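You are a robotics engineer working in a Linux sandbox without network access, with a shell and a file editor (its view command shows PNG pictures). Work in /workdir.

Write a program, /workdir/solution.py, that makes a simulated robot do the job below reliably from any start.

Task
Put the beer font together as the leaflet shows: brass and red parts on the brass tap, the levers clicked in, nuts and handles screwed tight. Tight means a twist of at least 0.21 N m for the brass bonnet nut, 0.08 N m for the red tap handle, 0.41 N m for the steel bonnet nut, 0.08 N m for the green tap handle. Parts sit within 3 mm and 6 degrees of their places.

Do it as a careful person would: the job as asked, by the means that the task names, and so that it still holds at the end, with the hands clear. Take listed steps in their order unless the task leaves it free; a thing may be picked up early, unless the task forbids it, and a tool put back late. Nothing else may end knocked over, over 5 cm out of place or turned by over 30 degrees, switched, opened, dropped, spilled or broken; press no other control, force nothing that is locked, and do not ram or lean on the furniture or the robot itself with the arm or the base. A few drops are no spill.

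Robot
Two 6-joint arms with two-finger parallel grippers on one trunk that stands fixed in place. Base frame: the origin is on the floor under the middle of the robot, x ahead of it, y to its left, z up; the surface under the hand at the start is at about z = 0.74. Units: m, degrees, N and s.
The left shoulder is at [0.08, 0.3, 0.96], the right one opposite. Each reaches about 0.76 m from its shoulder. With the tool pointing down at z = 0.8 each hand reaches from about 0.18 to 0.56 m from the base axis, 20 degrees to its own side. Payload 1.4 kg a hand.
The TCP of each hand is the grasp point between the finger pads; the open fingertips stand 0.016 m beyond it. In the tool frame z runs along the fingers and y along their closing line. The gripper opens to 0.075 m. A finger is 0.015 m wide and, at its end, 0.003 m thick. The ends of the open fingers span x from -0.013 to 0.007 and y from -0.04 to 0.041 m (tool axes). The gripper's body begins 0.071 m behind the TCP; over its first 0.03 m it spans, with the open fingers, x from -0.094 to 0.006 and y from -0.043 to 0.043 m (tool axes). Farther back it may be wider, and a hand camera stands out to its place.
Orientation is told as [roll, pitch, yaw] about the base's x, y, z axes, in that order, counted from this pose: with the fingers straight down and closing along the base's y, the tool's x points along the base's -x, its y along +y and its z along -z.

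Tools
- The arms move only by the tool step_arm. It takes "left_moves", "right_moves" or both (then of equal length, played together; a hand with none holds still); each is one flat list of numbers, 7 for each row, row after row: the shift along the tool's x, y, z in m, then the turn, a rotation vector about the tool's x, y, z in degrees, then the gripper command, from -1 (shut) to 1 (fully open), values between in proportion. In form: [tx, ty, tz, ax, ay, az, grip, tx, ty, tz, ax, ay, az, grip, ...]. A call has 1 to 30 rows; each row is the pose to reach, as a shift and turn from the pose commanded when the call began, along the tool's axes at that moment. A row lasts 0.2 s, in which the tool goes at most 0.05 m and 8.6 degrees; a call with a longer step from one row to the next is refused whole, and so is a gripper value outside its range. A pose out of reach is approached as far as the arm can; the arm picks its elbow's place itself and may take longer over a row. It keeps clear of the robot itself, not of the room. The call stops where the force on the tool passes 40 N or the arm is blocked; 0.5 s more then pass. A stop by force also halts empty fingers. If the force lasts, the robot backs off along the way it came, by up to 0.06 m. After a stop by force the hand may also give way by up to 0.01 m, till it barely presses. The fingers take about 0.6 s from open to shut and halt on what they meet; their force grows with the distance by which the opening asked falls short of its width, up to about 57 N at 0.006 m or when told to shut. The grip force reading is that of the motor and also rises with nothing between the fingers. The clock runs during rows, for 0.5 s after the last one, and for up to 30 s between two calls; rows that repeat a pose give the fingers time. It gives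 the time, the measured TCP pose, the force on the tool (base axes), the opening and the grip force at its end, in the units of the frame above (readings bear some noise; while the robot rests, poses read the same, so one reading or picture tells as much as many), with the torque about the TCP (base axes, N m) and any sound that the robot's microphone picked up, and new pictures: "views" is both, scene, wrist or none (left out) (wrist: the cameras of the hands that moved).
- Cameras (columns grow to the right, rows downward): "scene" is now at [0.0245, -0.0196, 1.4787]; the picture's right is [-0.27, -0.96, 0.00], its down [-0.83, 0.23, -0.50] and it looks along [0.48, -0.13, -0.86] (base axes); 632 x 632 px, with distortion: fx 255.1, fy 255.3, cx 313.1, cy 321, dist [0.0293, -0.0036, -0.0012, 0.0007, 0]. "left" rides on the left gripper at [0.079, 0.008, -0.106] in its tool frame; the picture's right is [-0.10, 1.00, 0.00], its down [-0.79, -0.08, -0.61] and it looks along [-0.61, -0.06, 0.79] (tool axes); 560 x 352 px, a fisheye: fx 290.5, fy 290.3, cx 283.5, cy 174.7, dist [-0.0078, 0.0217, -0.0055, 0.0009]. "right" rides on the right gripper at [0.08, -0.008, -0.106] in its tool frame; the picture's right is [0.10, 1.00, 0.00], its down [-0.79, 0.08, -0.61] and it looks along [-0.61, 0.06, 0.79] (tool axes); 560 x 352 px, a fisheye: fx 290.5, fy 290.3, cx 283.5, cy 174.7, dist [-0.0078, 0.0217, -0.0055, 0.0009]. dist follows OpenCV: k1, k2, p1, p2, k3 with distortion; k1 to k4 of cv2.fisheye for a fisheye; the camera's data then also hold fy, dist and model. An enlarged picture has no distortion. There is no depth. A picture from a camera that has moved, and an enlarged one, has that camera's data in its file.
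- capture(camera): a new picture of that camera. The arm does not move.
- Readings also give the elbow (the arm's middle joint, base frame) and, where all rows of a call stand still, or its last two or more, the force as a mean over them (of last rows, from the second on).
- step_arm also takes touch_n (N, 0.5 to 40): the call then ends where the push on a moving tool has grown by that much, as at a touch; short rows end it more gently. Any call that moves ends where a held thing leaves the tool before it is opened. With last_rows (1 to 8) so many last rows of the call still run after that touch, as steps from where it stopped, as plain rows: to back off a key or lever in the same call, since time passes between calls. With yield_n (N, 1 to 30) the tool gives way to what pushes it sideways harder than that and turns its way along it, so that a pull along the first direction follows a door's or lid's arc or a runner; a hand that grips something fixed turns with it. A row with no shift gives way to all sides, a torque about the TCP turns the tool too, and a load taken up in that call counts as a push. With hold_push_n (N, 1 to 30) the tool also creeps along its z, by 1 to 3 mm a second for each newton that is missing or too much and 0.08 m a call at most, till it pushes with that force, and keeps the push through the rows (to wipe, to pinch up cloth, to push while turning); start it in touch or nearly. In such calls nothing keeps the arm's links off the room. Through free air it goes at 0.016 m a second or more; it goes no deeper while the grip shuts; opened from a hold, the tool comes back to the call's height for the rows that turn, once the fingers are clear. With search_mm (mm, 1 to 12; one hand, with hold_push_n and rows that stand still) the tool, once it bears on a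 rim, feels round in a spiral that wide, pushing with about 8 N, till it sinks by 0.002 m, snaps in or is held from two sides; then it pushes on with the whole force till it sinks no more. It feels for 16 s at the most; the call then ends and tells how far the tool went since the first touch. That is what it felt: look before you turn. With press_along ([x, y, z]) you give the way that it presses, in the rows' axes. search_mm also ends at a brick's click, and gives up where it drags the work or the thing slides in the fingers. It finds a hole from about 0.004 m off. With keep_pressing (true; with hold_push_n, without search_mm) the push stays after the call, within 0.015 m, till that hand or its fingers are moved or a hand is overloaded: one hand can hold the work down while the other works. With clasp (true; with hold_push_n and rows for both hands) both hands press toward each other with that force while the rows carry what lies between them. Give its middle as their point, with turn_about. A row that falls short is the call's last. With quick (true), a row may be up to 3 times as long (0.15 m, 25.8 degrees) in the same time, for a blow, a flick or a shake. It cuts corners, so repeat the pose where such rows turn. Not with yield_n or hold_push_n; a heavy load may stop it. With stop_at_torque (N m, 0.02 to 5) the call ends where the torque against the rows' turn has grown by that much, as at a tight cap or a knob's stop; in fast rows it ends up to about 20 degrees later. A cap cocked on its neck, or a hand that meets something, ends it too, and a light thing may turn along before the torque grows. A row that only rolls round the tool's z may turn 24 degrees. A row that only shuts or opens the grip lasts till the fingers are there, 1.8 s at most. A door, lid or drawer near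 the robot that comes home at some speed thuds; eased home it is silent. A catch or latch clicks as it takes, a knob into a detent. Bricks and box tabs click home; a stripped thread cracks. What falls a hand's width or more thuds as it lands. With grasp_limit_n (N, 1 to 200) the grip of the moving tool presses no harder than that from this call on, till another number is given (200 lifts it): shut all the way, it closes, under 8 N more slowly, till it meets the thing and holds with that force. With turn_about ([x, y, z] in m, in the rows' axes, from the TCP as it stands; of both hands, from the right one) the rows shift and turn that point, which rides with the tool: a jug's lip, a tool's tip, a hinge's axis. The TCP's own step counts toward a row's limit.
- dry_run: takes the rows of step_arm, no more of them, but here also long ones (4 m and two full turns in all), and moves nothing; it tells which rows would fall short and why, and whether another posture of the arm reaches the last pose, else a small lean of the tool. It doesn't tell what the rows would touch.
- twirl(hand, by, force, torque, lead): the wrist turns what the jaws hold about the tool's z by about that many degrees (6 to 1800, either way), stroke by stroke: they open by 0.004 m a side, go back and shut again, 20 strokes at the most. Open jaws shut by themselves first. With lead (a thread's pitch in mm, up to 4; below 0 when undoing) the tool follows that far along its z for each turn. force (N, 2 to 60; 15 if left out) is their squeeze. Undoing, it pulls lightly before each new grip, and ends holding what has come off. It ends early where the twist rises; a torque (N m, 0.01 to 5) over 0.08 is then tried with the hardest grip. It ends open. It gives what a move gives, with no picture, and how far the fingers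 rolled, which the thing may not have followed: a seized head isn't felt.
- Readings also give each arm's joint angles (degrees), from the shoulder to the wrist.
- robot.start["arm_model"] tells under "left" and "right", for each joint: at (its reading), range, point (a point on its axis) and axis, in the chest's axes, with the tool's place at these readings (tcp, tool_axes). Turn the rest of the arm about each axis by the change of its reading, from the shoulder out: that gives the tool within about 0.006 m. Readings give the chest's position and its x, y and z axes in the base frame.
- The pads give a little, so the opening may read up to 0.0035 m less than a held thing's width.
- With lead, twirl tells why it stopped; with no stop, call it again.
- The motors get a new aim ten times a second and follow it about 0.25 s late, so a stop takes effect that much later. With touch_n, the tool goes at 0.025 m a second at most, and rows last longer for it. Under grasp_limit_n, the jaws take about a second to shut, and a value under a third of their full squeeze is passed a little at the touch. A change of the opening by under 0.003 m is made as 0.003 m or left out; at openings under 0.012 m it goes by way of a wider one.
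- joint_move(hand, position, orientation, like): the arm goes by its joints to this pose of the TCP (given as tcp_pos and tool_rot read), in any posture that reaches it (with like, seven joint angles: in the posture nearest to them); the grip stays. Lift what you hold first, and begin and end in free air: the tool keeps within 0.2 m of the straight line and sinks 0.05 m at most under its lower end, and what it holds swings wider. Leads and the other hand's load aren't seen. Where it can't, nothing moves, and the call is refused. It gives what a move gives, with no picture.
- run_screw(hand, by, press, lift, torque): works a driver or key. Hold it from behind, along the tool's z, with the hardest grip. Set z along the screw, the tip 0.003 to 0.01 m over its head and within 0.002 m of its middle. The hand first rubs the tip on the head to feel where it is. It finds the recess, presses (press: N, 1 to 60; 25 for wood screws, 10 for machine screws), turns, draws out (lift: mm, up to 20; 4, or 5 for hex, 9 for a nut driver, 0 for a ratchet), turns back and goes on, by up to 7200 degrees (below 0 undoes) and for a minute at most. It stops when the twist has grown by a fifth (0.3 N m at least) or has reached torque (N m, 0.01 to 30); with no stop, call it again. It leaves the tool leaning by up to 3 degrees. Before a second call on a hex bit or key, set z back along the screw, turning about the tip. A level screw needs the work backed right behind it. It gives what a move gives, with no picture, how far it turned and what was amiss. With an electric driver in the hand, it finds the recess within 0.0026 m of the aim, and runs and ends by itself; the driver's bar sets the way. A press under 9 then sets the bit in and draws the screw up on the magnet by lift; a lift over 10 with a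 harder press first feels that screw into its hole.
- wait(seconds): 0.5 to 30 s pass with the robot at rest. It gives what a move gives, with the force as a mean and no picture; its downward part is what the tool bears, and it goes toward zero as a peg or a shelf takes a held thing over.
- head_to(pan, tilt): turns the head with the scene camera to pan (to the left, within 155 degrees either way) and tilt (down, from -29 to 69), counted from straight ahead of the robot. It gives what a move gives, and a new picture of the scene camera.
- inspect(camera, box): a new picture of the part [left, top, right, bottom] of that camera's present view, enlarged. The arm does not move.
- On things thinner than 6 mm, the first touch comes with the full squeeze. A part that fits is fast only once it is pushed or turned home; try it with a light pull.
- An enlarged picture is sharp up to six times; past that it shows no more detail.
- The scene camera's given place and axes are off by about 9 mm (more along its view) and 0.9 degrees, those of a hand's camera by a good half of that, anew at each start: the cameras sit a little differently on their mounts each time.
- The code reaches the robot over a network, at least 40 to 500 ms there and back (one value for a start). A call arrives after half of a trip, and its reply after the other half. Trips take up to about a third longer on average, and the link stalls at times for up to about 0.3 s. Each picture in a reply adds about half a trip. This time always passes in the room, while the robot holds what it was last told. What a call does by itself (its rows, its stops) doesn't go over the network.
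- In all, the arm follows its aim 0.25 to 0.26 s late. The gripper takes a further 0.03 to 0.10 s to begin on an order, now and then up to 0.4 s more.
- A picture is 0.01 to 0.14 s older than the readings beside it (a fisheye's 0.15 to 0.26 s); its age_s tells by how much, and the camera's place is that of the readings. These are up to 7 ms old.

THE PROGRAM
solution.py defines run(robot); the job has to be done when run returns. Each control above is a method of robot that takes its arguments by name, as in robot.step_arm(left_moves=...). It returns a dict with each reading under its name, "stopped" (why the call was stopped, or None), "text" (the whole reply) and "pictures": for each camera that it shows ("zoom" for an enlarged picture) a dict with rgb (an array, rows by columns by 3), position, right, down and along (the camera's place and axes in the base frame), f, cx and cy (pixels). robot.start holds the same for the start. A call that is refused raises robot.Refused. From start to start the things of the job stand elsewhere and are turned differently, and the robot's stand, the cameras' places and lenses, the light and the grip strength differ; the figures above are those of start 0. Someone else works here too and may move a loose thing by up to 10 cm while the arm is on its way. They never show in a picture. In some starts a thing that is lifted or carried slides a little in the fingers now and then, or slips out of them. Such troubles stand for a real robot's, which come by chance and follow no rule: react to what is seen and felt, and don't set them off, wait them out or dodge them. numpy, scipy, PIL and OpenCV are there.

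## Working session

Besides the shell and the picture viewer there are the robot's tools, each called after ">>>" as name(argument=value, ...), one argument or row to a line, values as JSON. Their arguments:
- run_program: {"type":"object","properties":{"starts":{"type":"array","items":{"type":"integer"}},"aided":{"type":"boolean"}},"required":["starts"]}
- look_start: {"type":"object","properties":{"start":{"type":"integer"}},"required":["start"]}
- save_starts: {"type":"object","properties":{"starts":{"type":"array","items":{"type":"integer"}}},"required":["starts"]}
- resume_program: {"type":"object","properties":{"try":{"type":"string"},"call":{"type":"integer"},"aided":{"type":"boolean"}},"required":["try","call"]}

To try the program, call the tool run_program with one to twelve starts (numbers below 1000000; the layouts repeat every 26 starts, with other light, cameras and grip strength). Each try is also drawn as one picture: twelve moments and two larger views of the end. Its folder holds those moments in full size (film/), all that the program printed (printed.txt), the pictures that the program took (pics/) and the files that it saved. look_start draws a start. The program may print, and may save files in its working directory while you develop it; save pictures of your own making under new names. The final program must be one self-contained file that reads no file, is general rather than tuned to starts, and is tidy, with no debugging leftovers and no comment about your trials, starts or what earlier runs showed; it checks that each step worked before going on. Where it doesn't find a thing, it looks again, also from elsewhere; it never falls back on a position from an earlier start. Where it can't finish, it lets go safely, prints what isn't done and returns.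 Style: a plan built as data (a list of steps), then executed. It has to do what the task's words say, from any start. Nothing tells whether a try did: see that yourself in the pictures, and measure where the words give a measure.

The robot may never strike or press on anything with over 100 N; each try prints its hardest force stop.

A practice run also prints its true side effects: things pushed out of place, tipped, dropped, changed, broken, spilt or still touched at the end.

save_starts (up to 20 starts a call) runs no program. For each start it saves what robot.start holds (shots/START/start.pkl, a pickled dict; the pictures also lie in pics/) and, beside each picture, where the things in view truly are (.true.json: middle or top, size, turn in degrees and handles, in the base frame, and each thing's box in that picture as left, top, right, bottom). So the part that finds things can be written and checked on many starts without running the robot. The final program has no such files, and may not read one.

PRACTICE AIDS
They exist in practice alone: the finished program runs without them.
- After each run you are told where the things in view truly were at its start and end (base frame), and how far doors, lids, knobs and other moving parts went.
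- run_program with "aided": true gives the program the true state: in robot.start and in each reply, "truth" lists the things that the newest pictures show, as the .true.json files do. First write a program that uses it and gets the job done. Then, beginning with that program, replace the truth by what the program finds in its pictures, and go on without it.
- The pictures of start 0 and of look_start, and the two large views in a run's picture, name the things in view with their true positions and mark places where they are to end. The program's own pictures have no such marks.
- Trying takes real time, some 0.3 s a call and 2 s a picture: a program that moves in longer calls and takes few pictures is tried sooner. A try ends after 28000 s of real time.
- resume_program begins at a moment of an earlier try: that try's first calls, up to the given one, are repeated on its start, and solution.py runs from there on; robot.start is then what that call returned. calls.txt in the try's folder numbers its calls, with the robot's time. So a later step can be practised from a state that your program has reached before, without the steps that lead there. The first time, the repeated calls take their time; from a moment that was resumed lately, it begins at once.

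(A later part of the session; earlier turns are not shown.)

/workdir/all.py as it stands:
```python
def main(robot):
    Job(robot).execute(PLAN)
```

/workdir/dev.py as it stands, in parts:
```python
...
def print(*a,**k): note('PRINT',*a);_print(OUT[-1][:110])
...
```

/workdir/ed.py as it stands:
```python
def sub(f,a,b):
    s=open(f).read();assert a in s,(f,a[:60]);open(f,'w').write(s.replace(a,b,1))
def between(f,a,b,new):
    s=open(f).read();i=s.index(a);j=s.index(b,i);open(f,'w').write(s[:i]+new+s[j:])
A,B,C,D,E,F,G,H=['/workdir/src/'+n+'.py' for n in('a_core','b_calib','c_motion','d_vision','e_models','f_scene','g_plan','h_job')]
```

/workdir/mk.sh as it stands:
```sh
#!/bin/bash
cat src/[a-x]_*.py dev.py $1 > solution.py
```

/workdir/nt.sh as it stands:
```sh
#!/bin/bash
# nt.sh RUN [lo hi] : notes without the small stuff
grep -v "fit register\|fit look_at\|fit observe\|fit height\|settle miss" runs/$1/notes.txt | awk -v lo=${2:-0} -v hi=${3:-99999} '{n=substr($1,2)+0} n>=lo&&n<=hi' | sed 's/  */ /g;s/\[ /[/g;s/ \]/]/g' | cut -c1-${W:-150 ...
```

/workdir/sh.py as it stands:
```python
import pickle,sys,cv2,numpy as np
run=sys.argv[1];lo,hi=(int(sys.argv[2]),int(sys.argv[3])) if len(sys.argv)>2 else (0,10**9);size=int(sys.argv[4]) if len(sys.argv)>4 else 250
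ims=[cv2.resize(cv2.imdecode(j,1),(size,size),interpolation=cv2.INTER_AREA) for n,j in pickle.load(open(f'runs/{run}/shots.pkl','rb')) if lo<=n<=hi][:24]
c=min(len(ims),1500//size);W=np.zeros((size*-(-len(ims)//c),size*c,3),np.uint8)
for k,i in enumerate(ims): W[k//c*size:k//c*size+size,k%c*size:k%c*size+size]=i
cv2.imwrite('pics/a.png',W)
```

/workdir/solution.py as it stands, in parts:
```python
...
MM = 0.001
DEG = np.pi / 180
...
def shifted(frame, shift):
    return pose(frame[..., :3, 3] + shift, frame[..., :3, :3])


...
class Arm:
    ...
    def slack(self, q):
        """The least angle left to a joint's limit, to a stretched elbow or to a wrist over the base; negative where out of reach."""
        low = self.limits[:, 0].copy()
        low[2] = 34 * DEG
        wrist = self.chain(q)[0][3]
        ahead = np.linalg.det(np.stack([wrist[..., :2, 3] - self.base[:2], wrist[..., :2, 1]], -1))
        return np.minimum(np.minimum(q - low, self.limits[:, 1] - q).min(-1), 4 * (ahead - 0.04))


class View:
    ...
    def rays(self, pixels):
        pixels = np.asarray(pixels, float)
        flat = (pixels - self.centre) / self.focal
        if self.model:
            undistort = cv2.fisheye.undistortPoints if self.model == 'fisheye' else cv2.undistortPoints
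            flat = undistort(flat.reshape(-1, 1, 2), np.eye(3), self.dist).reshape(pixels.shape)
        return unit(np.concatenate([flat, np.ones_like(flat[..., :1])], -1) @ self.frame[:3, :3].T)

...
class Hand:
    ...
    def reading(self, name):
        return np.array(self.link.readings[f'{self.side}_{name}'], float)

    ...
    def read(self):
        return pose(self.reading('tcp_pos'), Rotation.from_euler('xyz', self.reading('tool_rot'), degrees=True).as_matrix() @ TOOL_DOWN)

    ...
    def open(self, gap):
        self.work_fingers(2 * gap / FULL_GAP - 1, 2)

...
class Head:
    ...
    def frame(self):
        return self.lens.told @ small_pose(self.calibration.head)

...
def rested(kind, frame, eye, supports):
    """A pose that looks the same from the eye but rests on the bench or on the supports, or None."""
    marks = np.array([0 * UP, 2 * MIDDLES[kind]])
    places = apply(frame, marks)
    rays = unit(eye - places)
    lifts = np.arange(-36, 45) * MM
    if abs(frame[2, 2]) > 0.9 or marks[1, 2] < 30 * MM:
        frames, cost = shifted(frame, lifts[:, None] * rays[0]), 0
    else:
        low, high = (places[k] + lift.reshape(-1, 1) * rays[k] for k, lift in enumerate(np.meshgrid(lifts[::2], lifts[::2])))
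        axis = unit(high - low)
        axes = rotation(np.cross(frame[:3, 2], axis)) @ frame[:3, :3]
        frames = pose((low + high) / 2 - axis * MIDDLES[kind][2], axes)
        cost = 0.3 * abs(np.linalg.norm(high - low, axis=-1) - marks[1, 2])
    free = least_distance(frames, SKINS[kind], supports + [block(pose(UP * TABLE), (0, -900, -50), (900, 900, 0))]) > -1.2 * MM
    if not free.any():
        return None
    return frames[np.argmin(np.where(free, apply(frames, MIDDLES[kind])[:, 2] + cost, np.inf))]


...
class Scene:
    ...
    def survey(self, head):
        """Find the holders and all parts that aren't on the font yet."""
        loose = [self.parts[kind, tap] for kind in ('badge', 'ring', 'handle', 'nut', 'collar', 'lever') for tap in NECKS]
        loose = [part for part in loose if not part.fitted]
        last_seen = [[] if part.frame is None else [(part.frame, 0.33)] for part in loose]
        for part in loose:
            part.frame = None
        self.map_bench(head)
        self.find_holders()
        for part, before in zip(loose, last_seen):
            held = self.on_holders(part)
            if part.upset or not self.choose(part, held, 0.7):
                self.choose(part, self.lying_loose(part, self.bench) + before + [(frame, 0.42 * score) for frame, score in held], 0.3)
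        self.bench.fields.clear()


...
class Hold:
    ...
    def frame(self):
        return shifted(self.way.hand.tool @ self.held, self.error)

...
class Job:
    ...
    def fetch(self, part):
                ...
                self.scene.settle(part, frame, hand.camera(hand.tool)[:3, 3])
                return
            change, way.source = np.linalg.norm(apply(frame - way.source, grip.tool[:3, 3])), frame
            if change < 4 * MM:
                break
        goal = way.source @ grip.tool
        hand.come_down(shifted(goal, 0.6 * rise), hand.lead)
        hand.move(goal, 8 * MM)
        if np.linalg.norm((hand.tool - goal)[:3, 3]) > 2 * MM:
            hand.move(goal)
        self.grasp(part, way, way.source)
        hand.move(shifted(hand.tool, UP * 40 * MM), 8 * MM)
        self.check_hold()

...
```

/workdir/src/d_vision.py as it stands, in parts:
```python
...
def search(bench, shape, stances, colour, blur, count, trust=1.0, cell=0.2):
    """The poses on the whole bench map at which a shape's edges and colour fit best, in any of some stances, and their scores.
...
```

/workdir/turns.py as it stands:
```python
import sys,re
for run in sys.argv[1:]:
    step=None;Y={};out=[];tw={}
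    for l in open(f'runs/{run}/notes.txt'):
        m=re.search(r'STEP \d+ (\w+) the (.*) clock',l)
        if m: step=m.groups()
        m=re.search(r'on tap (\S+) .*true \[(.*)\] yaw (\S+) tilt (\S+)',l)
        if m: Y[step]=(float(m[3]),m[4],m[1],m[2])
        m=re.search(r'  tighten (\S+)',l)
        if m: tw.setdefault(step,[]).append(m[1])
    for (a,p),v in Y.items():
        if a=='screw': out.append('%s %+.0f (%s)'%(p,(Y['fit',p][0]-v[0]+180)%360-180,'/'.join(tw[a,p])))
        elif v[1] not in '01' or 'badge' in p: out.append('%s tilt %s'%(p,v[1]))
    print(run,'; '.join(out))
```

```bash
cd /workdir && rm -rf src_bak8 && cp -r src src_bak8 && cat > p1.py <<'E'
from ed import *
sub(A,'''        """The least angle left to a joint's limit, to a stretched elbow or to a wrist over the base; negative where out of reach."""
        low = self.limits[:, 0].copy()
        low[2] = 34 * DEG
''','''        """The least angle left to a joint's limit, to a stretched or folded elbow or to a wrist over the base; negative where out of reach."""
        low, high = self.limits.T.copy()
        low[2], high[2] = 34 * DEG, 165 * DEG
''')
sub(A,"np.minimum(q - low, self.limits[:, 1] - q)","np.minimum(q - low, high - q)")
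sub(F,'''    lifts = np.arange(-36, 45) * MM
    if abs(frame[2, 2]) > 0.9 or marks[1, 2] < 30 * MM:
        frames, cost = shifted(frame, lifts[:, None] * rays[0]), 0
    else:
        low, high = (places[k] + lift.reshape(-1, 1) * rays[k] for k, lift in enumerate(np.meshgrid(lifts[::2], lifts[::2])))
''','''    lifts = np.arange(-36, 45, 0.5) * MM
    if abs(frame[2, 2]) > 0.9 or marks[1, 2] < 30 * MM:
        frames, cost, overlap = shifted(frame, lifts[:, None] * rays[0]), 0, 0.3 * MM
    else:
        low, high = (places[k] + lift.reshape(-1, 1) * rays[k] for k, lift in enumerate(np.meshgrid(lifts[::4], lifts[::4])))
''')
sub(F,"        cost = 0.3 * abs(np.linalg.norm(high - low, axis=-1) - marks[1, 2])\n","        cost, overlap = 0.3 * abs(np.linalg.norm(high - low, axis=-1) - marks[1, 2]), 1.2 * MM\n")
sub(F,"(900, 900, 0))]) > -1.2 * MM","(900, 900, 0))]) > -overlap")
sub(F,"        loose = [part for part in loose if not part.fitted]\n","        loose = sorted((part for part in loose if not part.fitted), key=lambda part: part.upset)\n")
sub(H,"        if np.linalg.norm((hand.tool - goal)[:3, 3]) > 2 * MM:\n","        if np.linalg.norm((hand.tool - goal)[:3, 3]) > 2 * MM and hand.reading('contact_force')[2] < 8:\n")
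E
python3 p1.py && ./mk.sh all.py && python3 -c "import ast;ast.parse(open('solution.py').read())" && ls t*.py | tr '\n' ' ' && df -h /workdir | tail -1 && du -sh runs
```

```text
t1.py t10.py t11.py t12.py t13.py t14.py t15.py t16.py t17.py t18.py t19.py t2.py t20.py t21.py t22.py t23.py t24.py t3.py t30.py t31.py t32.py t33.py t34.py t35.py t36.py t37.py t38.py t39.py t4.py t40.py t41.py t42.py t43.py t44.py t45.py t46.py t47.py t48.py t49.py t5.py t50.py t51.py t52.py t53.py t54.py t55.py t56.py t57.py t58.py t59.py t6.py t60.py t61.py t62.py t63.py t64.py t65.py t66.py t67.py t7.py t70.py t71.py t8.py t9.py truecam.py tune.py turns.py /dev/vda        252G  4.3G   77G   6% /
2.4G	runs
```

>>> run_program(
  starts=[0,13,14,15,33,35],
  aided=true,
)

```text
start 0: the program ran to its end; ended at 1826 s after 883 calls; force stops 0; side effects: none; picture: runs/043_start0/film.png
truly, at the start (base frame, m): white bearing ring middle [0.328, 0.184, 0.767], turned 79.0 degrees; brass collar middle [0.313, 0.025, 0.745], turned 40.0 degrees; red beer badge middle [0.432, 0.171, 0.797], turned -86.0 degrees; white bearing ring middle [0.42, -0.368, 0.767], turned 93.0 degrees; steel collar middle [0.272, -0.469, 0.745], turned -36.0 degrees; green beer badge middle [0.509, -0.449, 0.797], turned -93.0 degrees; brass tap lever middle [0.538, 0.062, 0.746], turned 10.0 degrees; brass bonnet nut middle [0.346, 0.3, 0.749], turned -43.0 degrees; red tap handle middle [0.535, 0.22, 0.752], turned 13.0 degrees; steel tap lever middle [0.326, -0.475, 0.746], turned -112.0 degrees; steel bonnet nut middle [0.305, -0.027, 0.749], turned -13.0 degrees; green tap handle middle [0.355, -0.199, 0.752], turned -176.0 degrees; steel parts holder middle [0.42, -0.373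, 0.757], turned -87.0 degrees; red badge holder middle [0.43, 0.2, 0.755], turned -86.0 degrees; brass parts holder middle [0.327, 0.179, 0.757], turned -101.0 degrees; green badge holder middle [0.511, -0.419, 0.755], turned -93.0 degrees
truly, at the end (base frame, m): white bearing ring middle [0.478, -0.028, 0.978], turned 68.0 degrees; brass collar middle [0.478, -0.028, 0.991], turned 10.0 degrees; red beer badge middle [0.562, -0.028, 1.017], turned -90.0 degrees; steel collar middle [0.478, -0.152, 0.991], turned 104.0 degrees; green beer badge middle [0.562, -0.152, 1.017], turned -91.0 degrees; brass tap lever middle [0.478, -0.028, 0.985], turned 164.0 degrees; brass bonnet nut middle [0.478, -0.028, 0.977], turned -21.0 degrees; red tap handle middle [0.478, -0.028, 1.044], turned 119.0 degrees; steel tap lever middle [0.478, -0.152, 0.985], turned 173.0 degrees; steel bonnet nut middle [0.478, -0.152, 0.977], turned 6.0 degrees; green tap handle middle [0.478, -0.152, 1.044], turned 180.0 degrees; folded teal t-shirt middle [0.207, 0.601, 0.79], turned -90.0 degrees; folded teal t-shirt middle [0.206, 0.596, 0.77], turned -89.0 degrees; brush strip middle [0.294, -0.712, 0.826], turned -90.0 degrees; folded teal t-shirt middle [0.211, 0.602, 0.75], turned -91.0 degrees; brush strip middle [0.294, -0.764, 0.826], turned -90.0 degrees
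[883] PRINT The beer font is put together.

start 13: the program ran to its end; ended at 628 s after 268 calls; force stops 0; side effects: none; picture: runs/043_start13/film.png
truly, at the start (base frame, m): white bearing ring middle [0.363, 0.243, 0.767], turned 96.0 degrees; brass collar middle [0.523, 0.213, 0.745], turned -52.0 degrees; red beer badge middle [0.438, 0.213, 0.797], turned -93.0 degrees; white bearing ring middle [0.322, -0.337, 0.767], turned 89.0 degrees; steel collar middle [0.296, -0.456, 0.745], turned -180.0 degrees; green beer badge middle [0.496, -0.381, 0.797], turned -102.0 degrees; brass tap lever middle [0.325, 0.33, 0.746], turned 135.0 degrees; brass bonnet nut middle [0.32, 0.025, 0.749], turned -153.0 degrees; red tap handle middle [0.487, 0.268, 0.762], turned 48.0 degrees; steel tap lever middle [0.455, -0.537, 0.746], turned -61.0 degrees; steel bonnet nut middle [0.338, -0.047, 0.749], turned 0.0 degrees; green tap handle middle [0.354, -0.163, 0.752], turned -137.0 degrees; brass parts holder middle [0.364, 0.238, 0.757], turned -84.0 degrees; red badge holder middle [0.439, 0.243, 0.755], turned -93.0 degrees; steel parts holder middle [0.322, -0.342, 0.757], turned -91.0 degrees; green badge holder middle [0.503, -0.351, 0.755], turned -102.0 degrees
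truly, at the end (base frame, m): white bearing ring middle [0.363, 0.243, 0.767], turned 96.0 degrees; brass collar middle [0.523, 0.213, 0.745], turned -52.0 degrees; red beer badge middle [0.444, 0.21, 0.797], turned -92.0 degrees; white bearing ring middle [0.322, -0.337, 0.767], turned 89.0 degrees; steel collar middle [0.296, -0.456, 0.745], turned -180.0 degrees; green beer badge middle [0.496, -0.381, 0.797], turned -102.0 degrees; brass tap lever middle [0.325, 0.33, 0.746], turned 135.0 degrees; brass bonnet nut middle [0.32, 0.025, 0.749], turned -153.0 degrees; red tap handle middle [0.489, 0.267, 0.762], turned 50.0 degrees; steel tap lever middle [0.455, -0.537, 0.746], turned -61.0 degrees; steel bonnet nut middle [0.338, -0.047, 0.749], turned 0.0 degrees; green tap handle middle [0.354, -0.163, 0.752], turned -137.0 degrees; folded teal t-shirt middle [0.207, 0.601, 0.79], turned -90.0 degrees; folded teal t-shirt middle [0.206, 0.596, 0.77], turned -89.0 degrees; brush strip middle [0.294, -0.712, 0.826], turned -90.0 degrees; folded teal t-shirt middle [0.211, 0.602, 0.75], turned -91.0 degrees
[100] PRINT fit the red badge: it is not where it was seen
[118] PRINT fit the red badge: it is not where it was seen
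[134] PRINT fit the red badge: it is not where it was seen
[150] PRINT fit the red badge: it is not where it was seen
[166] PRINT fit the red badge: it is not where it was seen
[208] PRINT fit the red badge: it is not found
[250] PRINT fit the red badge: it is not found
[266] PRINT fit the red badge: it is not where it was seen
[268] PRINT Not done: fit the red badge; fit the green badge; fit the brass lever; fit the brass tap's ring; f

start 14: the program ran to its end; ended at 1945 s after 919 calls; force stops 0; side effects: none; picture: runs/043_start14/film.png
truly, at the start (base frame, m): white bearing ring middle [0.388, 0.129, 0.767], turned 83.0 degrees; brass collar middle [0.342, -0.092, 0.745], turned -74.0 degrees; red beer badge middle [0.491, 0.222, 0.797], turned -92.0 degrees; white bearing ring middle [0.365, -0.276, 0.767], turned 89.0 degrees; steel collar middle [0.371, -0.031, 0.745], turned -102.0 degrees; green beer badge middle [0.463, -0.321, 0.797], turned -87.0 degrees; brass tap lever middle [0.57, 0.295, 0.746], turned 10.0 degrees; brass bonnet nut middle [0.321, 0.049, 0.749], turned 6.0 degrees; red tap handle middle [0.421, 0.353, 0.752], turned -136.0 degrees; steel tap lever middle [0.538, -0.383, 0.746], turned 168.0 degrees; steel bonnet nut middle [0.381, 0.007, 0.749], turned 60.0 degrees; green tap handle middle [0.375, -0.079, 0.752], turned -150.0 degrees; steel parts holder middle [0.365, -0.281, 0.757], turned -91.0 degrees; green badge holder middle [0.462, -0.291, 0.755], turned -87.0 degrees; red badge holder middle [0.492, 0.252, 0.755], turned -92.0 degrees; brass parts holder middle [0.388, 0.124, 0.757], turned -97.0 degrees
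truly, at the end (base frame, m): brass collar middle [0.528, 0.022, 0.991], turned -95.0 degrees; red beer badge middle [0.612, 0.022, 1.017], turned -90.0 degrees; white bearing ring middle [0.528, -0.102, 0.978], turned 176.0 degrees; steel collar middle [0.528, -0.102, 0.991], turned 68.0 degrees; green beer badge middle [0.612, -0.102, 1.017], turned -90.0 degrees; brass tap lever middle [0.528, 0.022, 0.985], turned 133.0 degrees; brass bonnet nut middle [0.528, 0.022, 0.977], turned -81.0 degrees; red tap handle middle [0.528, 0.022, 1.044], turned 93.0 degrees; steel tap lever middle [0.528, -0.102, 0.985], turned 158.0 degrees; steel bonnet nut middle [0.528, -0.102, 0.977], turned -32.0 degrees; green tap handle middle [0.528, -0.102, 1.044], turned 161.0 degrees; brush strip middle [0.344, -0.662, 0.826], turned -90.0 degrees; folded teal t-shirt middle [0.257, 0.651, 0.79], turned -90.0 degrees; folded teal t-shirt middle [0.256, 0.646, 0.77], turned -89.0 degrees; brush strip middle [0.344, -0.714, 0.826], turned -90.0 degrees; folded teal t-shirt middle [0.261, 0.652, 0.75], turned -91.0 degrees
[919] PRINT The beer font is put together.

start 15: the program ran to its end; ended at 1919 s after 943 calls; force stops 0; side effects: none; picture: runs/043_start15/film.png
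truly, at the start (base frame, m): white bearing ring middle [0.356, 0.177, 0.767], turned 88.0 degrees; brass collar middle [0.369, 0.309, 0.745], turned -102.0 degrees; red beer badge middle [0.483, 0.126, 0.797], turned -98.0 degrees; white bearing ring middle [0.376, -0.309, 0.767], turned 88.0 degrees; steel collar middle [0.452, -0.287, 0.745], turned -97.0 degrees; green beer badge middle [0.47, -0.427, 0.797], turned -94.0 degrees; brass tap lever middle [0.473, 0.061, 0.746], turned 104.0 degrees; brass bonnet nut middle [0.601, 0.099, 0.749], turned -134.0 degrees; red tap handle middle [0.579, 0.174, 0.752], turned -54.0 degrees; steel tap lever middle [0.472, -0.512, 0.746], turned 176.0 degrees; steel bonnet nut middle [0.378, -0.065, 0.749], turned -102.0 degrees; green tap handle middle [0.52, -0.32, 0.752], turned 35.0 degrees; steel parts holder middle [0.376, -0.314, 0.757], turned -92.0 degrees; green badge holder middle [0.472, -0.398, 0.755], turned -94.0 degrees; brass parts holder middle [0.355, 0.172, 0.757], turned -92.0 degrees; red badge holder middle [0.487, 0.156, 0.755], turned -98.0 degrees
truly, at the end (base frame, m): white bearing ring middle [0.528, -0.028, 0.978], turned 107.0 degrees; brass collar middle [0.528, -0.028, 0.991], turned -63.0 degrees; red beer badge middle [0.612, -0.028, 1.017], turned -90.0 degrees; steel collar middle [0.528, -0.152, 0.991], turned -66.0 degrees; green beer badge middle [0.612, -0.152, 1.017], turned -91.0 degrees; brass tap lever middle [0.528, -0.028, 0.985], turned -165.0 degrees; brass bonnet nut middle [0.528, -0.028, 0.977], turned -125.0 degrees; red tap handle middle [0.528, -0.028, 1.044], turned 146.0 degrees; steel tap lever middle [0.528, -0.152, 0.985], turned -114.0 degrees; steel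 bonnet nut middle [0.528, -0.152, 0.977], turned -77.0 degrees; green tap handle middle [0.528, -0.152, 1.044], turned -141.0 degrees; folded teal t-shirt middle [0.257, 0.601, 0.79], turned -90.0 degrees; folded teal t-shirt middle [0.256, 0.596, 0.77], turned -89.0 degrees; brush strip middle [0.344, -0.712, 0.826], turned -90.0 degrees; folded teal t-shirt middle [0.261, 0.602, 0.75], turned -91.0 degrees; brush strip middle [0.344, -0.764, 0.826], turned -90.0 degrees
[397] PRINT fit the brass collar: it is not where it was seen
[943] PRINT The beer font is put together.

start 33: the program ran to its end; ended at 2165 s after 929 calls; force stops 0; side effects: none; picture: runs/043_start33/film.png
truly, at the start (base frame, m): white bearing ring middle [0.422, 0.198, 0.767], turned 93.0 degrees; brass collar middle [0.635, 0.204, 0.745], turned 107.0 degrees; red beer badge middle [0.53, 0.178, 0.797], turned -95.0 degrees; white bearing ring middle [0.431, -0.314, 0.767], turned 106.0 degrees; steel collar middle [0.589, -0.285, 0.745], turned 131.0 degrees; green beer badge middle [0.614, -0.48, 0.797], turned -87.0 degrees; brass tap lever middle [0.433, 0.077, 0.746], turned 123.0 degrees; brass bonnet nut middle [0.399, -0.105, 0.749], turned 16.0 degrees; red tap handle middle [0.56, 0.386, 0.752], turned 87.0 degrees; steel tap lever middle [0.492, -0.455, 0.746], turned 19.0 degrees; steel bonnet nut middle [0.512, 0.09, 0.749], turned 108.0 degrees; green tap handle middle [0.452, -0.135, 0.764], turned -36.0 degrees; steel parts holder middle [0.433, -0.319, 0.757], turned -74.0 degrees; brass parts holder middle [0.422, 0.193, 0.757], turned -87.0 degrees; red badge holder middle [0.533, 0.208, 0.755], turned -95.0 degrees; green badge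 holder middle [0.613, -0.45, 0.755], turned -87.0 degrees
truly, at the end (base frame, m): white bearing ring middle [0.578, -0.028, 0.978], turned 112.0 degrees; brass collar middle [0.578, -0.028, 0.991], turned 136.0 degrees; red beer badge middle [0.662, -0.028, 1.017], turned -90.0 degrees; white bearing ring middle [0.578, -0.152, 0.978], turned -146.0 degrees; steel collar middle [0.578, -0.152, 0.991], turned 92.0 degrees; green beer badge middle [0.662, -0.152, 1.017], turned -91.0 degrees; brass bonnet nut middle [0.578, -0.028, 0.977], turned 65.0 degrees; red tap handle middle [0.578, -0.028, 1.044], turned -80.0 degrees; steel tap lever middle [0.578, -0.152, 0.985], turned 83.0 degrees; steel bonnet nut middle [0.578, -0.152, 0.977], turned 85.0 degrees; green tap handle middle [0.578, -0.152, 1.044], turned -31.0 degrees; folded teal t-shirt middle [0.307, 0.601, 0.79], turned -90.0 degrees; folded teal t-shirt middle [0.306, 0.596, 0.77], turned -89.0 degrees; folded teal t-shirt middle [0.311, 0.602, 0.75], turned -91.0 degrees; brush strip middle [0.394, -0.712, 0.826], turned -90.0 degrees; brush strip middle [0.394, -0.764, 0.826], turned -90.0 degrees
[574] PRINT fit the steel lever: the arm did not get there: stopped in row 6 (right hand): the held thing left
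[576] PRINT fit the steel lever: it slipped from the fingers
[929] PRINT The beer font is put together.

start 35: the program ran to its end; ended at 2296 s after 961 calls; force stops 0; side effects: none; picture: runs/043_start35/film.png
truly, at the start (base frame, m): white bearing ring middle [0.389, 0.395, 0.767], turned 83.0 degrees; brass collar middle [0.462, 0.47, 0.745], turned 14.0 degrees; red beer badge middle [0.504, 0.308, 0.797], turned -86.0 degrees; white bearing ring middle [0.376, -0.176, 0.767], turned 87.0 degrees; steel collar middle [0.28, -0.244, 0.745], turned 58.0 degrees; green beer badge middle [0.495, -0.245, 0.797], turned -71.0 degrees; brass tap lever middle [0.351, 0.079, 0.746], turned 156.0 degrees; brass bonnet nut middle [0.445, 0.233, 0.749], turned -172.0 degrees; red tap handle middle [0.386, 0.206, 0.752], turned 75.0 degrees; steel tap lever middle [0.377, -0.328, 0.746], turned 177.0 degrees; steel bonnet nut middle [0.329, -0.062, 0.749], turned 172.0 degrees; green tap handle middle [0.309, 0.05, 0.752], turned -79.0 degrees; brass parts holder middle [0.389, 0.39, 0.757], turned -97.0 degrees; red badge holder middle [0.502, 0.338, 0.755], turned -86.0 degrees; green badge holder middle [0.485, -0.217, 0.755], turned -71.0 degrees; steel parts holder middle [0.376, -0.181, 0.757], turned -93.0 degrees
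truly, at the end (base frame, m): brass collar middle [0.478, 0.122, 0.991], turned 57.0 degrees; red beer badge middle [0.562, 0.122, 1.017], turned -90.0 degrees; white bearing ring middle [0.478, -0.002, 0.978], turned 151.0 degrees; steel collar middle [0.478, -0.002, 0.991], turned 126.0 degrees; green beer badge middle [0.562, -0.002, 1.017], turned -91.0 degrees; brass tap lever middle [0.478, 0.122, 0.985], turned -170.0 degrees; brass bonnet nut middle [0.478, 0.122, 0.977], turned -93.0 degrees; red tap handle middle [0.478, 0.122, 1.044], turned -74.0 degrees; steel tap lever middle [0.478, -0.002, 0.985], turned -165.0 degrees; steel bonnet nut middle [0.478, -0.002, 0.977], turned -162.0 degrees; green tap handle middle [0.478, -0.002, 1.044], turned -165.0 degrees; brush strip middle [0.294, -0.562, 0.826], turned -90.0 degrees; brush strip middle [0.294, -0.614, 0.826], turned -90.0 degrees; brush strip middle [0.294, -0.666, 0.826], turned -90.0 degrees; brush strip middle [0.294, -0.718, 0.826], turned -90.0 degrees; brush strip holder middle [0.3, -0.64, 0.757], turned -90.0 degrees
[961] PRINT The beer font is put together.
```

```bash
cd /workdir && python3 turns.py 043_start{0,14,15,33,35}; W=220 ./nt.sh 043_start13 | head -70; python3 sh.py 043_start13 0 300
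```

```text
043_start0 red badge tilt 0; green badge tilt 0; brass nut +18 (0.48); red handle +1 (0.31); steel nut +21 (0.76); green handle +0 (0.36)
043_start14 red badge tilt 0; green badge tilt 0; brass nut +17 (0.44); red handle +0 (0.31); steel nut +21 (0.62/0.73); green handle +1 (0.34)
043_start15 red badge tilt 0; green badge tilt 0; brass nut +20 (0.52); red handle +0 (0.38); steel nut +25 (0.62/0.52/0.66); green handle -2 (0.48)
043_start33 red badge tilt 0; green badge tilt 0; brass nut +21 (0.48); red handle +0 (0.36); steel nut +21 (0.85); green handle +0 (0.42)
043_start35 red badge tilt 0; green badge tilt 0; brass nut +20 (0.43); red handle +0 (0.28); steel nut +24 (0.52/0.59/0.49/0.53/0.55); green handle -1 (0.40)
[2] STEP 0 prepare clock 1.8 cpu 0
[50] fit sight_bench_from 0.68 d [-2.7 -4.6 -1.5] r [0. 0. 0.] 0.7s
[80] fit sight_bench_from 0.66 d [6.1 0.9 -7.4] r [0. 0. 0.] 0.7s
[80] calibration rms 0.30 18 head [-8.8 -3.9 7.6 0.7 0.7 1.9] [3.5 -2.3 -0.8 0.4 0.4 0.5] [-1.6 0.3 9.6 0.1 0.1 -0.6]
[94] survey font [478. -103.5 737.5] 4 bbad [6 -15 0] sbad [-10 -12 0] blev [10 -12 0] slev [-14 -13 0] brin [8 -12 0] srin [-8 -8 0] bnut [3 -10 0] snut [0 -10 0] bcol [6 -17 0] scol [-11 -7 0] bhan [11 -15 -3] shan [-4
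[94] STEP 1 fit the red badge clock 137.7 cpu 61
[94] way red badge right tap m 1.08 w 61 at [444.1 198.2 797.5] take head -6 lean 60 side 15 leave head -2 lean 59 side 15
[100] fit spot_on_bench 0.28 d [-1.9 1.3 -1.4] r [0. 0. 0.] 0.3s
[100] PRINT fit the red badge: it is not where it was seen
[113] survey font [478. -103.5 737.5] 4 bbad [18 5 -23] sbad [-10 -12 0] blev [10 -12 0] slev [-14 -11 -1] brin [8 -12 0] srin [-8 -8 0] bnut [3 -10 0] snut [0 -10 0] bcol [6 -17 0] scol [-11 -7 0] bhan [10 -15 -3] shan 
[113] STEP 1 fit the red badge clock 210.1 cpu 105
[113] way red badge left tap m 0.99 w 61 at [456.1 218.3 773.7] take head -108 lean 18 side -6 leave head -2 lean 82 side 35
[118] fit spot_on_bench 0.09 d [-7. -4.2 0.5] r [-1.8 -0.6 -2.8] 0.4s
[118] PRINT fit the red badge: it is not where it was seen
[129] survey font [478. -103.5 737.5] 4 bbad [13 -8 -26] sbad [-10 -12 0] blev [10 -12 0] slev [-14 -11 -1] brin [8 -12 0] srin [-8 -8 0] bnut [3 -10 0] snut [0 -10 0] bcol [6 -17 0] scol [-11 -7 0] bhan [11 -15 -3] shan
[129] STEP 1 fit the red badge clock 261.7 cpu 151
[129] way red badge left tap m 0.88 w 61 at [450.9 204.6 771.5] take head 58 lean 2 side 2 leave head -2 lean 90 side -48
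[134] fit spot_on_bench 0.03 d [7.1 -2.7 0.1] r [0.1 -0.7 0.4] 0.3s
[134] PRINT fit the red badge: it is not where it was seen
[145] survey font [478. -103.5 737.5] 4 bbad [43 -2 -39] sbad [-10 -12 0] blev [10 -12 0] slev [-14 -11 -1] brin [8 -12 0] srin [-8 -8 0] bnut [3 -10 0] snut [0 -10 0] bcol [6 -17 0] scol [-11 -7 0] bhan [11 -15 -3] shan
[145] STEP 1 fit the red badge clock 307.8 cpu 193
[145] way red badge left tap m 0.49 w 61 at [480.6 211.1 758.] take head -125 lean 16 side -16 leave head -2 lean 78 side -48
[150] fit spot_on_bench 0.01 d [0.1 1.8 -0.1] r [-0.2 1. -1.7] 0.3s
[150] PRINT fit the red badge: it is not where it was seen
[161] survey font [478. -103.5 737.5] 4 bbad [50 4 -43] sbad [-10 -12 0] blev [10 -12 0] slev [-14 -11 0] brin [8 -12 0] srin [-8 -8 0] bnut [3 -10 0] snut [0 -10 0] bcol [6 -17 0] scol [-11 -7 0] bhan [10 -16 -3] shan [
[161] STEP 1 fit the red badge clock 359.2 cpu 237
[161] way red badge left tap m 0.10 w 61 at [491.6 215.8 754.4] take head -115 lean 9 side -9 leave head -2 lean 83 side -48
[166] fit spot_on_bench 0.01 d [-1.3 2.2 -0.1] r [0.1 -0.3 -0.4] 0.3s
[166] PRINT fit the red badge: it is not where it was seen
[177] survey font [478. -103.5 737.5] 4 red badge: NONE sbad [-10 -12 0] blev [10 -12 0] slev [-14 -13 0] brin [8 -12 0] srin [-8 -8 0] bnut [3 -10 0] snut [0 -10 0] bcol [6 -17 0] scol [-11 -7 0] bhan [10 -15 -3] shan [
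[177] STEP 1 fit the red badge clock 409.9 cpu 286
[208] PRINT fit the red badge: it is not found
[219] survey font [478. -103.5 737.5] 4 red badge: NONE sbad [-10 -12 0] blev [10 -12 0] slev [-14 -13 0] brin [8 -12 0] srin [-8 -8 0] bnut [3 -10 0] snut [0 -10 0] bcol [6 -17 0] scol [-11 -7 0] bhan [10 -15 -3] shan [
[219] STEP 1 fit the red badge clock 495.0 cpu 330
[250] PRINT fit the red badge: it is not found
[261] survey font [478. -103.5 737.5] 4 bbad [22 -7 -29] sbad [-10 -12 0] blev [10 -12 0] slev [-14 -13 0] brin [8 -12 0] srin [-8 -8 0] bnut [3 -10 0] snut [0 -10 0] bcol [6 -17 0] scol [-10 -7 0] bhan [10 -15 -3] shan 
[261] STEP 1 fit the red badge clock 579.8 cpu 375
[261] way red badge left tap m 0.38 w 61 at [465.6 204. 768.] take head 45 lean 12 side 7 leave head -2 lean 90 side -35
[266] fit spot_on_bench 0.02 d [2.4 3.1 0.3] r [0. -0.2 0.7] 0.3s
[266] PRINT fit the red badge: it is not where it was seen
[268] PRINT Not done: fit the red badge; fit the green badge; fit the brass lever; fit the brass tap's ring; fit the brass nut; screw the brass nut; fit the brass collar; fit the red handle; screw the red handle; fit the
[268] END clock 627.9 cpu 384
```

View /workdir/pics/a.png

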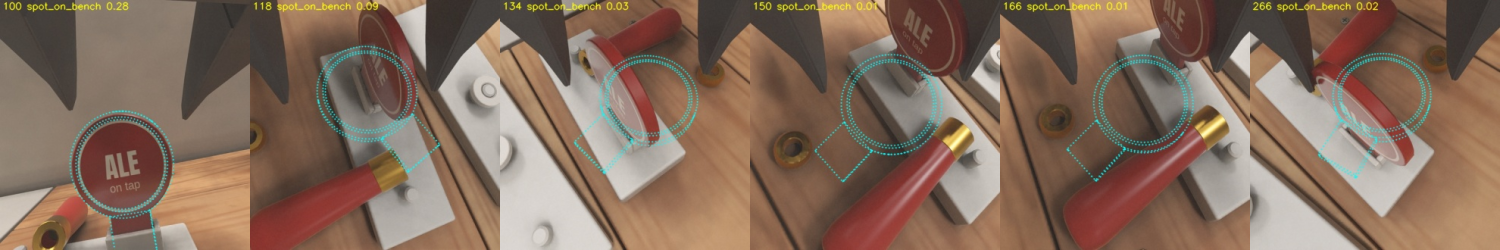

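```bash
cd /workdir && cat > t72.py <<'E'
import glob,re,collections,numpy as np
S=collections.defaultdict(list)
for r in sorted(glob.glob('runs/03[678]*/notes.txt')+glob.glob('runs/04[23]*/notes.txt')):
    kind=None;last=None
    for l in open(r):
        m=re.search(r'STEP \d+ fit the .*?(\w+) clock',l)
        if m: kind=m[1]
        m=re.search(r'\[(\d+)\] +fit spot_on_bench (\S+) d \[(.*?)\]',l)
        if m and m[1]!=last:
            last=m[1];S[kind].append((float(m[2]),np.linalg.norm([float(x) for x in m[3].split()]),r[5:-10],m[1]))
for k,v in S.items():
    a=np.array([x[:2] for x in v]);print(k,len(v),'score pct',np.percentile(a[:,0],[0,5,10,25,50,90]).round(2),'d',np.percentile(a[:,1],[50,90,100]).round(1))
    print('   ',[(x[0],x[2],x[3]) for x in sorted(v)[:9] if x[0]<0.5])
E
python3 t72.py; W=200 ./nt.sh 043_start15 385 425;  W=200 ./nt.sh 043_start33 560 620
```

```text
ring 41 score pct [0.37 0.39 0.41 0.45 0.51 0.55] d [1.9 4.  8.8]
    [(0.37, '043_start35', '571'), (0.37, '037_start1', '289'), (0.39, '037_start2', '210'), (0.39, '043_start35', '568'), (0.41, '037_start1', '286'), (0.42, '037_start9', '920'), (0.43, '042_start4', '904'), (0.43, '036_start0', '277'), (0.43, '037_start9', '917')]
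nut 53 score pct [0.08 0.34 0.42 0.53 0.6  0.74] d [2.4 4.3 7.2]
    [(0.08, '037_start2', '834'), (0.31, '037_start3', '787'), (0.32, '037_start3', '784'), (0.35, '038_start10', '280'), (0.41, '038_start10', '719'), (0.42, '038_start10', '283'), (0.42, '042_start4', '496'), (0.45, '042_start4', '501'), (0.49, '037_start1', '326')]
badge 51 score pct [0.01 0.02 0.28 0.34 0.39 0.72] d [2.4 4.6 8.2]
    [(0.01, '043_start13', '150'), (0.01, '043_start13', '166'), (0.02, '043_start13', '266'), (0.03, '043_start13', '134'), (0.09, '043_start13', '118'), (0.28, '043_start13', '100'), (0.3, '043_start33', '150'), (0.32, '038_start12', '143'), (0.33, '037_start5', '143')]
lever 79 score pct [0.04 0.31 0.33 0.38 0.47 0.63] d [ 2.4  5.5 13.5]
    [(0.04, '042_start4', '838'), (0.07, '037_start6', '702'), (0.24, '042_start4', '859'), (0.28, '037_start6', '684'), (0.31, '042_start4', '373'), (0.32, '038_start8', '545'), (0.33, '038_start8', '531'), (0.33, '038_start4', '194'), (0.33, '037_start9', '747')]
collar 49 score pct [0.01 0.37 0.39 0.55 0.61 0.72] d [ 2.   4.2 11.8]
    [(0.01, '042_start4', '1070'), (0.1, '043_start15', '397'), (0.37, '043_start35', '809'), (0.37, '043_start35', '806'), (0.39, '037_start9', '1087'), (0.39, '037_start9', '1084'), (0.42, '042_start4', '670')]
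handle 59 score pct [0.34 0.4  0.43 0.48 0.53 0.61] d [1.7 4.8 8. ]
    [(0.34, '038_start11', '774'), (0.37, '037_start9', '1129'), (0.39, '037_start9', '1126'), (0.4, '037_start3', '1011'), (0.41, '037_start1', '846'), (0.41, '037_start3', '1008'), (0.43, '037_start2', '1105'), (0.44, '038_start7', '430'), (0.45, '037_start5', '855')]
[385] turn head 9 lean 71 side -0 F [0.8 -3. 0.] Mz 0.49 miss [1.3 1.7 -1.3] 
[386] turn head 5 lean 70 side -1 F [1.6 -0.7 -0.3] Mz 0.53 miss [0.9 1.8 -1.5] 
[387] tighten 0.52 [('et nut', -125.0)]
[389] spotter head 79 lean 64 side -0
[392] on tap -8.2 (-8.0) score 0.57 true [0.528, -0.028, 0.977] yaw -125.0 tilt 0
[392] STEP 7 fit the brass collar clock 739.9 cpu 117
[392] way brass collar left tap m 1.06 w 20 at [373.5 307.3 745.] take head -80 lean 47 side 0 leave head -40 lean 47 side 0
[397] fit spot_on_bench 0.10 d [0.6 -7.8 3.8] r [0. 0. 0.] 0.1s
[397] PRINT fit the brass collar: it is not where it was seen
[409] survey font [530.7 -92. 739.1] 4 slev [0 -1 0] srin [1 0 0] snut [2 -1 0] bcol [4 -2 0] scol [1 -1 0] bhan [5 -2 -1] shan [1 -2 -1]
[409] STEP 7 fit the brass collar clock 765.0 cpu 154
[414] fit spot_on_bench 0.74 d [-0.5 1.6 -0.3] r [0. 0. 0.] 0.2s
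[414] fit spot_on_bench 0.74 d [-0.5 1.6 -0.3] r [0. 0. 0.] 0.1s
[414] fit spot_on_bench 0.16 d [-2.2 6.5 -1.2] r [-0. -0. 6.] 0.1s
[414] fit spot_on_bench 0.20 d [1.1 6.8 -1.3] r [-0. -0. 3.4] 0.1s
[414] fit spot_on_bench 0.21 d [1.3 7.3 -1.4] r [0. 0. 4.3] 0.1s
[414] fit spot_on_bench 0.22 d [0.9 7.4 -1.4] r [-0. -0. -0.2] 0.1s
[414] fit spot_on_bench 0.26 d [0.1 6.9 -1.3] r [-0. -0. 0.8] 0.1s
[414] fit spot_on_bench 0.16 d [-1.2 -0.4 0.1] r [0. -0. 3.7] 0.1s
[414] fit spot_on_bench 0.33 d [-1.4 -1.9 0.4] r [0. 0. 8.3] 0.1s
[414] fit spot_on_bench 0.37 d [-0.9 -1.9 0.4] r [0. 0. 0.2] 0.1s
[414] fit spot_on_bench 0.35 d [-0.7 -1.9 0.4] r [-0. -0. -9.2] 0.1s
[414] fit spot_on_bench 0.13 d [0.6 -0.1 0.] r [-0. -0. -2.3] 0.1s
[414] fit spot_on_bench 0.29 d [-0.1 6.9 -1.3] r [-0. 0. -1.2] 0.1s
[414] fit spot_on_bench 0.23 d [-0.5 7.1 -1.3] r [-0. 0. -1.2] 0.1s
[414] fit spot_on_bench 0.24 d [0. 6.7 -1.3] r [-0. 0. -1.8] 0.1s
[414] fit spot_on_bench 0.21 d [1.8 5.9 -1.2] r [-0. 0. -0.3] 0.1s
[414] fit spot_on_bench 0.19 d [2.2 5.9 -1.2] r [0. 0. -7.] 0.1s
[414] fit spot_on_bench 0.16 d [-0.6 -5.5 1.] r [0. -0. -0.5] 0.1s
[414] fit spot_on_bench 0.17 d [0.9 6.9 -1.3] r [-0. 0. 1.7] 0.1s
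[414] fit spot_on_bench 0.17 d [1.5 7.3 -1.4] r [-0. -0. -0.6] 0.1s
[414] fit spot_on_bench 0.20 d [-0.6 6.6 -1.2] r [-0. -0. 4.3] 0.1s
[414] fit spot_on_bench 0.23 d [-0.9 6.3 -1.2] r [0. 0. -0.4] 0.1s
[414] fit spot_on_bench 0.21 d [-2.3 -1.3 0.3] r [0. 0. 6.1] 0.1s
[414] fit spot_on_bench 0.23 d [-2. -1.4 0.3] r [-0. 0. -3.1] 0.1s
[414] fit spot_on_bench 0.17 d [-0.9 -0.5 0.1] r [-0. 0. 1.8] 0.1s
[414] fit spot_on_bench 0.22 d [0.4 -1.7 0.3] r [0. -0. 3.2] 0.1s
[414] fit spot_on_bench 0.22 d [0.6 -1.6 0.3] r [-0. -0. -6.5] 0.1s
[414] fit spot_on_bench 0.25 d [0.8 6.2 -1.2] r [0. -0. -1.4] 0.1s
[414] fit spot_on_bench 0.22 d [0.5 6.5 -1.2] r [0. 0. -2.2] 0.1s
[414] fit spot_on_bench 0.19 d [0.7 6.5 -1.2] r [0. 0. -2.] 0.1s
[414] fit spot_on_bench 0.17 d [-0.7 7.2 -1.3] r [-0. 0. -1.4] 0.1s
[414] fit spot_on_bench 0.12 d [2.4 5. -1.] r [-0. 0. -4.8] 0.1s
[414] fit spot_on_bench 0.44 d [-0.3 3. -0.6] r [0. 0. 0.] 0.1s
[414] way brass collar left tap m 0.95 w 20 at [432.6 278.6 744.7] take head -80 lean 47 side 0 leave head -40 lean 47 side 0
[419] fit spot_on_bench 0.68 d [0.3 0.8 -0.3] r [0. 0. 0.] 0.1s
[419] fit spot_on_bench 0.67 d [0.3 0.8 -0.3] r [0. 0. 0.] 0.1s
[419] fit spot_on_bench 0.15 d [-5.2 2.9 -1.6] r [-0. -0. 2.9] 0.1s
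[419] fit spot_on_bench 0.12 d [-3.2 3.6 -1.9] r [0. 0. 2.9] 0.1s
[419] fit spot_on_bench 0.14 d [-1.5 4.7 -2.3] r [-0. -0. 3.7] 0.1s
[419] fit spot_on_bench 0.14 d [-0.7 5. -2.4] r [0. 0. -0.7] 0.1s
[419] fit spot_on_bench 0.14 d [0.4 6.4 -3.] r [-0. 0. 0.3] 0.1s
[419] fit spot_on_bench 0.14 d [0.8 7.2 -3.3] r [0. -0. -1.2] 0.1s
[419] fit spot_on_bench 0.12 d [-0.6 6.5 -3.1] r [-0. 0. -1.4] 0.1s
[419] fit spot_on_bench 0.11 d [-0.8 5.7 -2.7] r [-0. 0. -0.3] 0.1s
[419] fit spot_on_bench 0.15 d [-0.8 6.8 -3.2] r [-0. 0. 0.8] 0.1s
[419] fit spot_on_bench 0.12 d [2.1 5.8 -2.6] r [-0. 0. -1.4] 0.1s
[419] fit spot_on_bench 0.15 d [3.1 6. -2.6] r [-0. -0. 0.] 0.1s
[419] fit spot_on_bench 0.11 d [-1.8 6.2 -3.] r [-0. -0. 2.1] 0.1s
[419] fit spot_on_bench 0.13 d [-1.3 6.1 -2.9] r [0. -0. 1.4] 0.1s
[419] fit spot_on_bench 0.12 d [-0.3 5.1 -2.4] r [-0. 0. -0.2] 0.1s
[419] fit spot_on_bench 0.15 d [1.6 -7. 3.4] r [0. -0. -2.8] 0.1s
[419] fit spot_on_bench 0.16 d [0.7 -9. 4.2] r [-0. -0. -0.6] 0.1s
[419] fit spot_on_bench 0.16 d [-3.4 4.1 -2.1] r [-0. -0. 4.9] 0.1s
[419] fit spot_on_bench 0.04 d [4.1 4.9 -2.] r [0. -0. -0.6] 0.1s
[419] fit spot_on_bench 0.07 d [2. 4.6 -2.] r [-0. 0. 3.4] 0.1s
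[419] fit spot_on_bench 0.13 d [-1.6 9.7 -4.6] r [-0. -0. 2.4] 0.1s
[419] fit spot_on_bench 0.15 d [-1.9 9.2 -4.4] r [-0. -0. -2.] 0.1s
[419] fit spot_on_bench 0.12 d [-1.7 4.2 -2.] r [0. -0. 5.5] 0.1s
[419] fit spot_on_bench 0.12 d [-1.3 3.5 -1.7] r [0. -0. -2.1] 0.1s
[419] fit spot_on_bench 0.12 d [-0.4 3.3 -1.5] r [0. -0. 2.2] 0.1s
[419] fit spot_on_bench 0.12 d [0.3 3.6 -1.6] r [0. 0. 0.3] 0.1s
[419] fit spot_on_bench 0.15 d [2.6 3.7 -1.6] r [-0. 0. 3.9] 0.1s
[419] fit spot_on_bench 0.15 d [3.2 3.8 -1.6] r [-0. -0. -2.7] 0.1s
[419] fit spot_on_bench 0.16 d [5.1 4.9 -2.] r [0. 0. -2.5] 0.1s
[419] fit spot_on_bench 0.11 d [0.6 -13.5 6.3] r [0. 0. -0.3] 0.1s
[419] fit spot_on_bench 0.08 d [-3.1 5.2 -2.6] r [0. -0. -0.3] 0.1s
[419] fit spot_on_bench 0.44 d [0.2 1.6 -0.7] r [0. 0. 0.] 0.1s
[422] squeeze 25 gap 19.8 F [-0.8 -0.6 -0.7] head -80 lean 47 side 0
[561] on tap 20.9 (20.5) score 0.69 true [0.578, -0.028, 1.044] yaw -80.0 tilt 0
[561] STEP 10 fit the steel lever clock 1264.3 cpu 138
[561] way steel lever right tap m 0.94 w 8 at [514.7 -439.2 745.6] take head 95 lean 6 side 0 leave head -20 lean 90 side 0
[566] fit spot_on_bench 0.50 d [0.1 -2.2 -0.1] r [0.2 0. -0.4] 0.2s
[566] fit spot_on_bench 0.34 d [0.2 -2.5 -0.2] r [-0.7 -0.1 0.8] 0.1s
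[566] fit spot_on_bench 0.32 d [0.3 -1.5 -0.1] r [0.2 0. 1.5] 0.1s
[569] squeeze 45 gap 7.8 F [0.8 0.4 2.8] head 95 lean 5 side 0
[573] !! step_arm stopped in row 6 (right hand): the held thing left the tool; the commanded pose is now the measured one
[574] PRINT fit the steel lever: the arm did not get there: stopped in row 6 (right hand): the held thing left the tool; the commanded pose is now the measured one
[574] STEP 10 fit the steel lever clock 1303.0 cpu 140
[576] PRINT fit the steel lever: it slipped from the fingers
[588] survey font [587.4 -70.6 740.8] 4 slev [20 18 -1] srin [18 14 0] snut [3 16 0] scol [17 19 0] shan [12 14 -1]
[588] STEP 10 fit the steel lever clock 1318.1 cpu 164
[591] spotter head -69 lean 77 side -1
[594] on tap -2.2 (-18.0) score 0.15 true [0.553, -0.375, 0.747] yaw 175.0 tilt 94
[594] way steel lever right tap m 0.80 w 8 at [573.2 -356.9 745.6] take head 88 lean 4 side 0 leave head -20 lean 90 side 0
[600] fit spot_on_bench 0.52 d [0.6 -1.1 -0.1] r [-0.1 0. 0.2] 0.2s
[600] fit spot_on_bench 0.29 d [1.3 0.6 0.] r [0.3 -0. 0.7] 0.1s
[600] fit spot_on_bench 0.29 d [1.3 -0.3 -0.] r [0.5 -0. 0.8] 0.1s
[603] squeeze 45 gap 7.8 F [-0.2 -0.7 2.] head 89 lean 4 side -0
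[608] spotter head -70 lean 77 side -0
[611] seen [-2.6 -0.1 16.9] tilt [0.2 0.9] err [-1.4 0.2 2.5] F [-0.3 0. -0.4] gap 7.8 true [0.575, -0.152, 1.02] yaw 83.0 tilt 1
[615] seen [0. -0.6 4.6] tilt [0.2 0.2] err [-1.5 0. 2.9] F [0.3 -0.9 0.2] gap 7.8 true [0.578, -0.152, 1.008] yaw 83.0 tilt 0
[619] seen [0.5 -0.7 -3.7] tilt [0.3 -0.2] err [-1.5 0. 3.] F [-0.8 1. -0.2] gap 7.8 true [0.578, -0.153, 0.999] yaw 83.0 tilt 0
```

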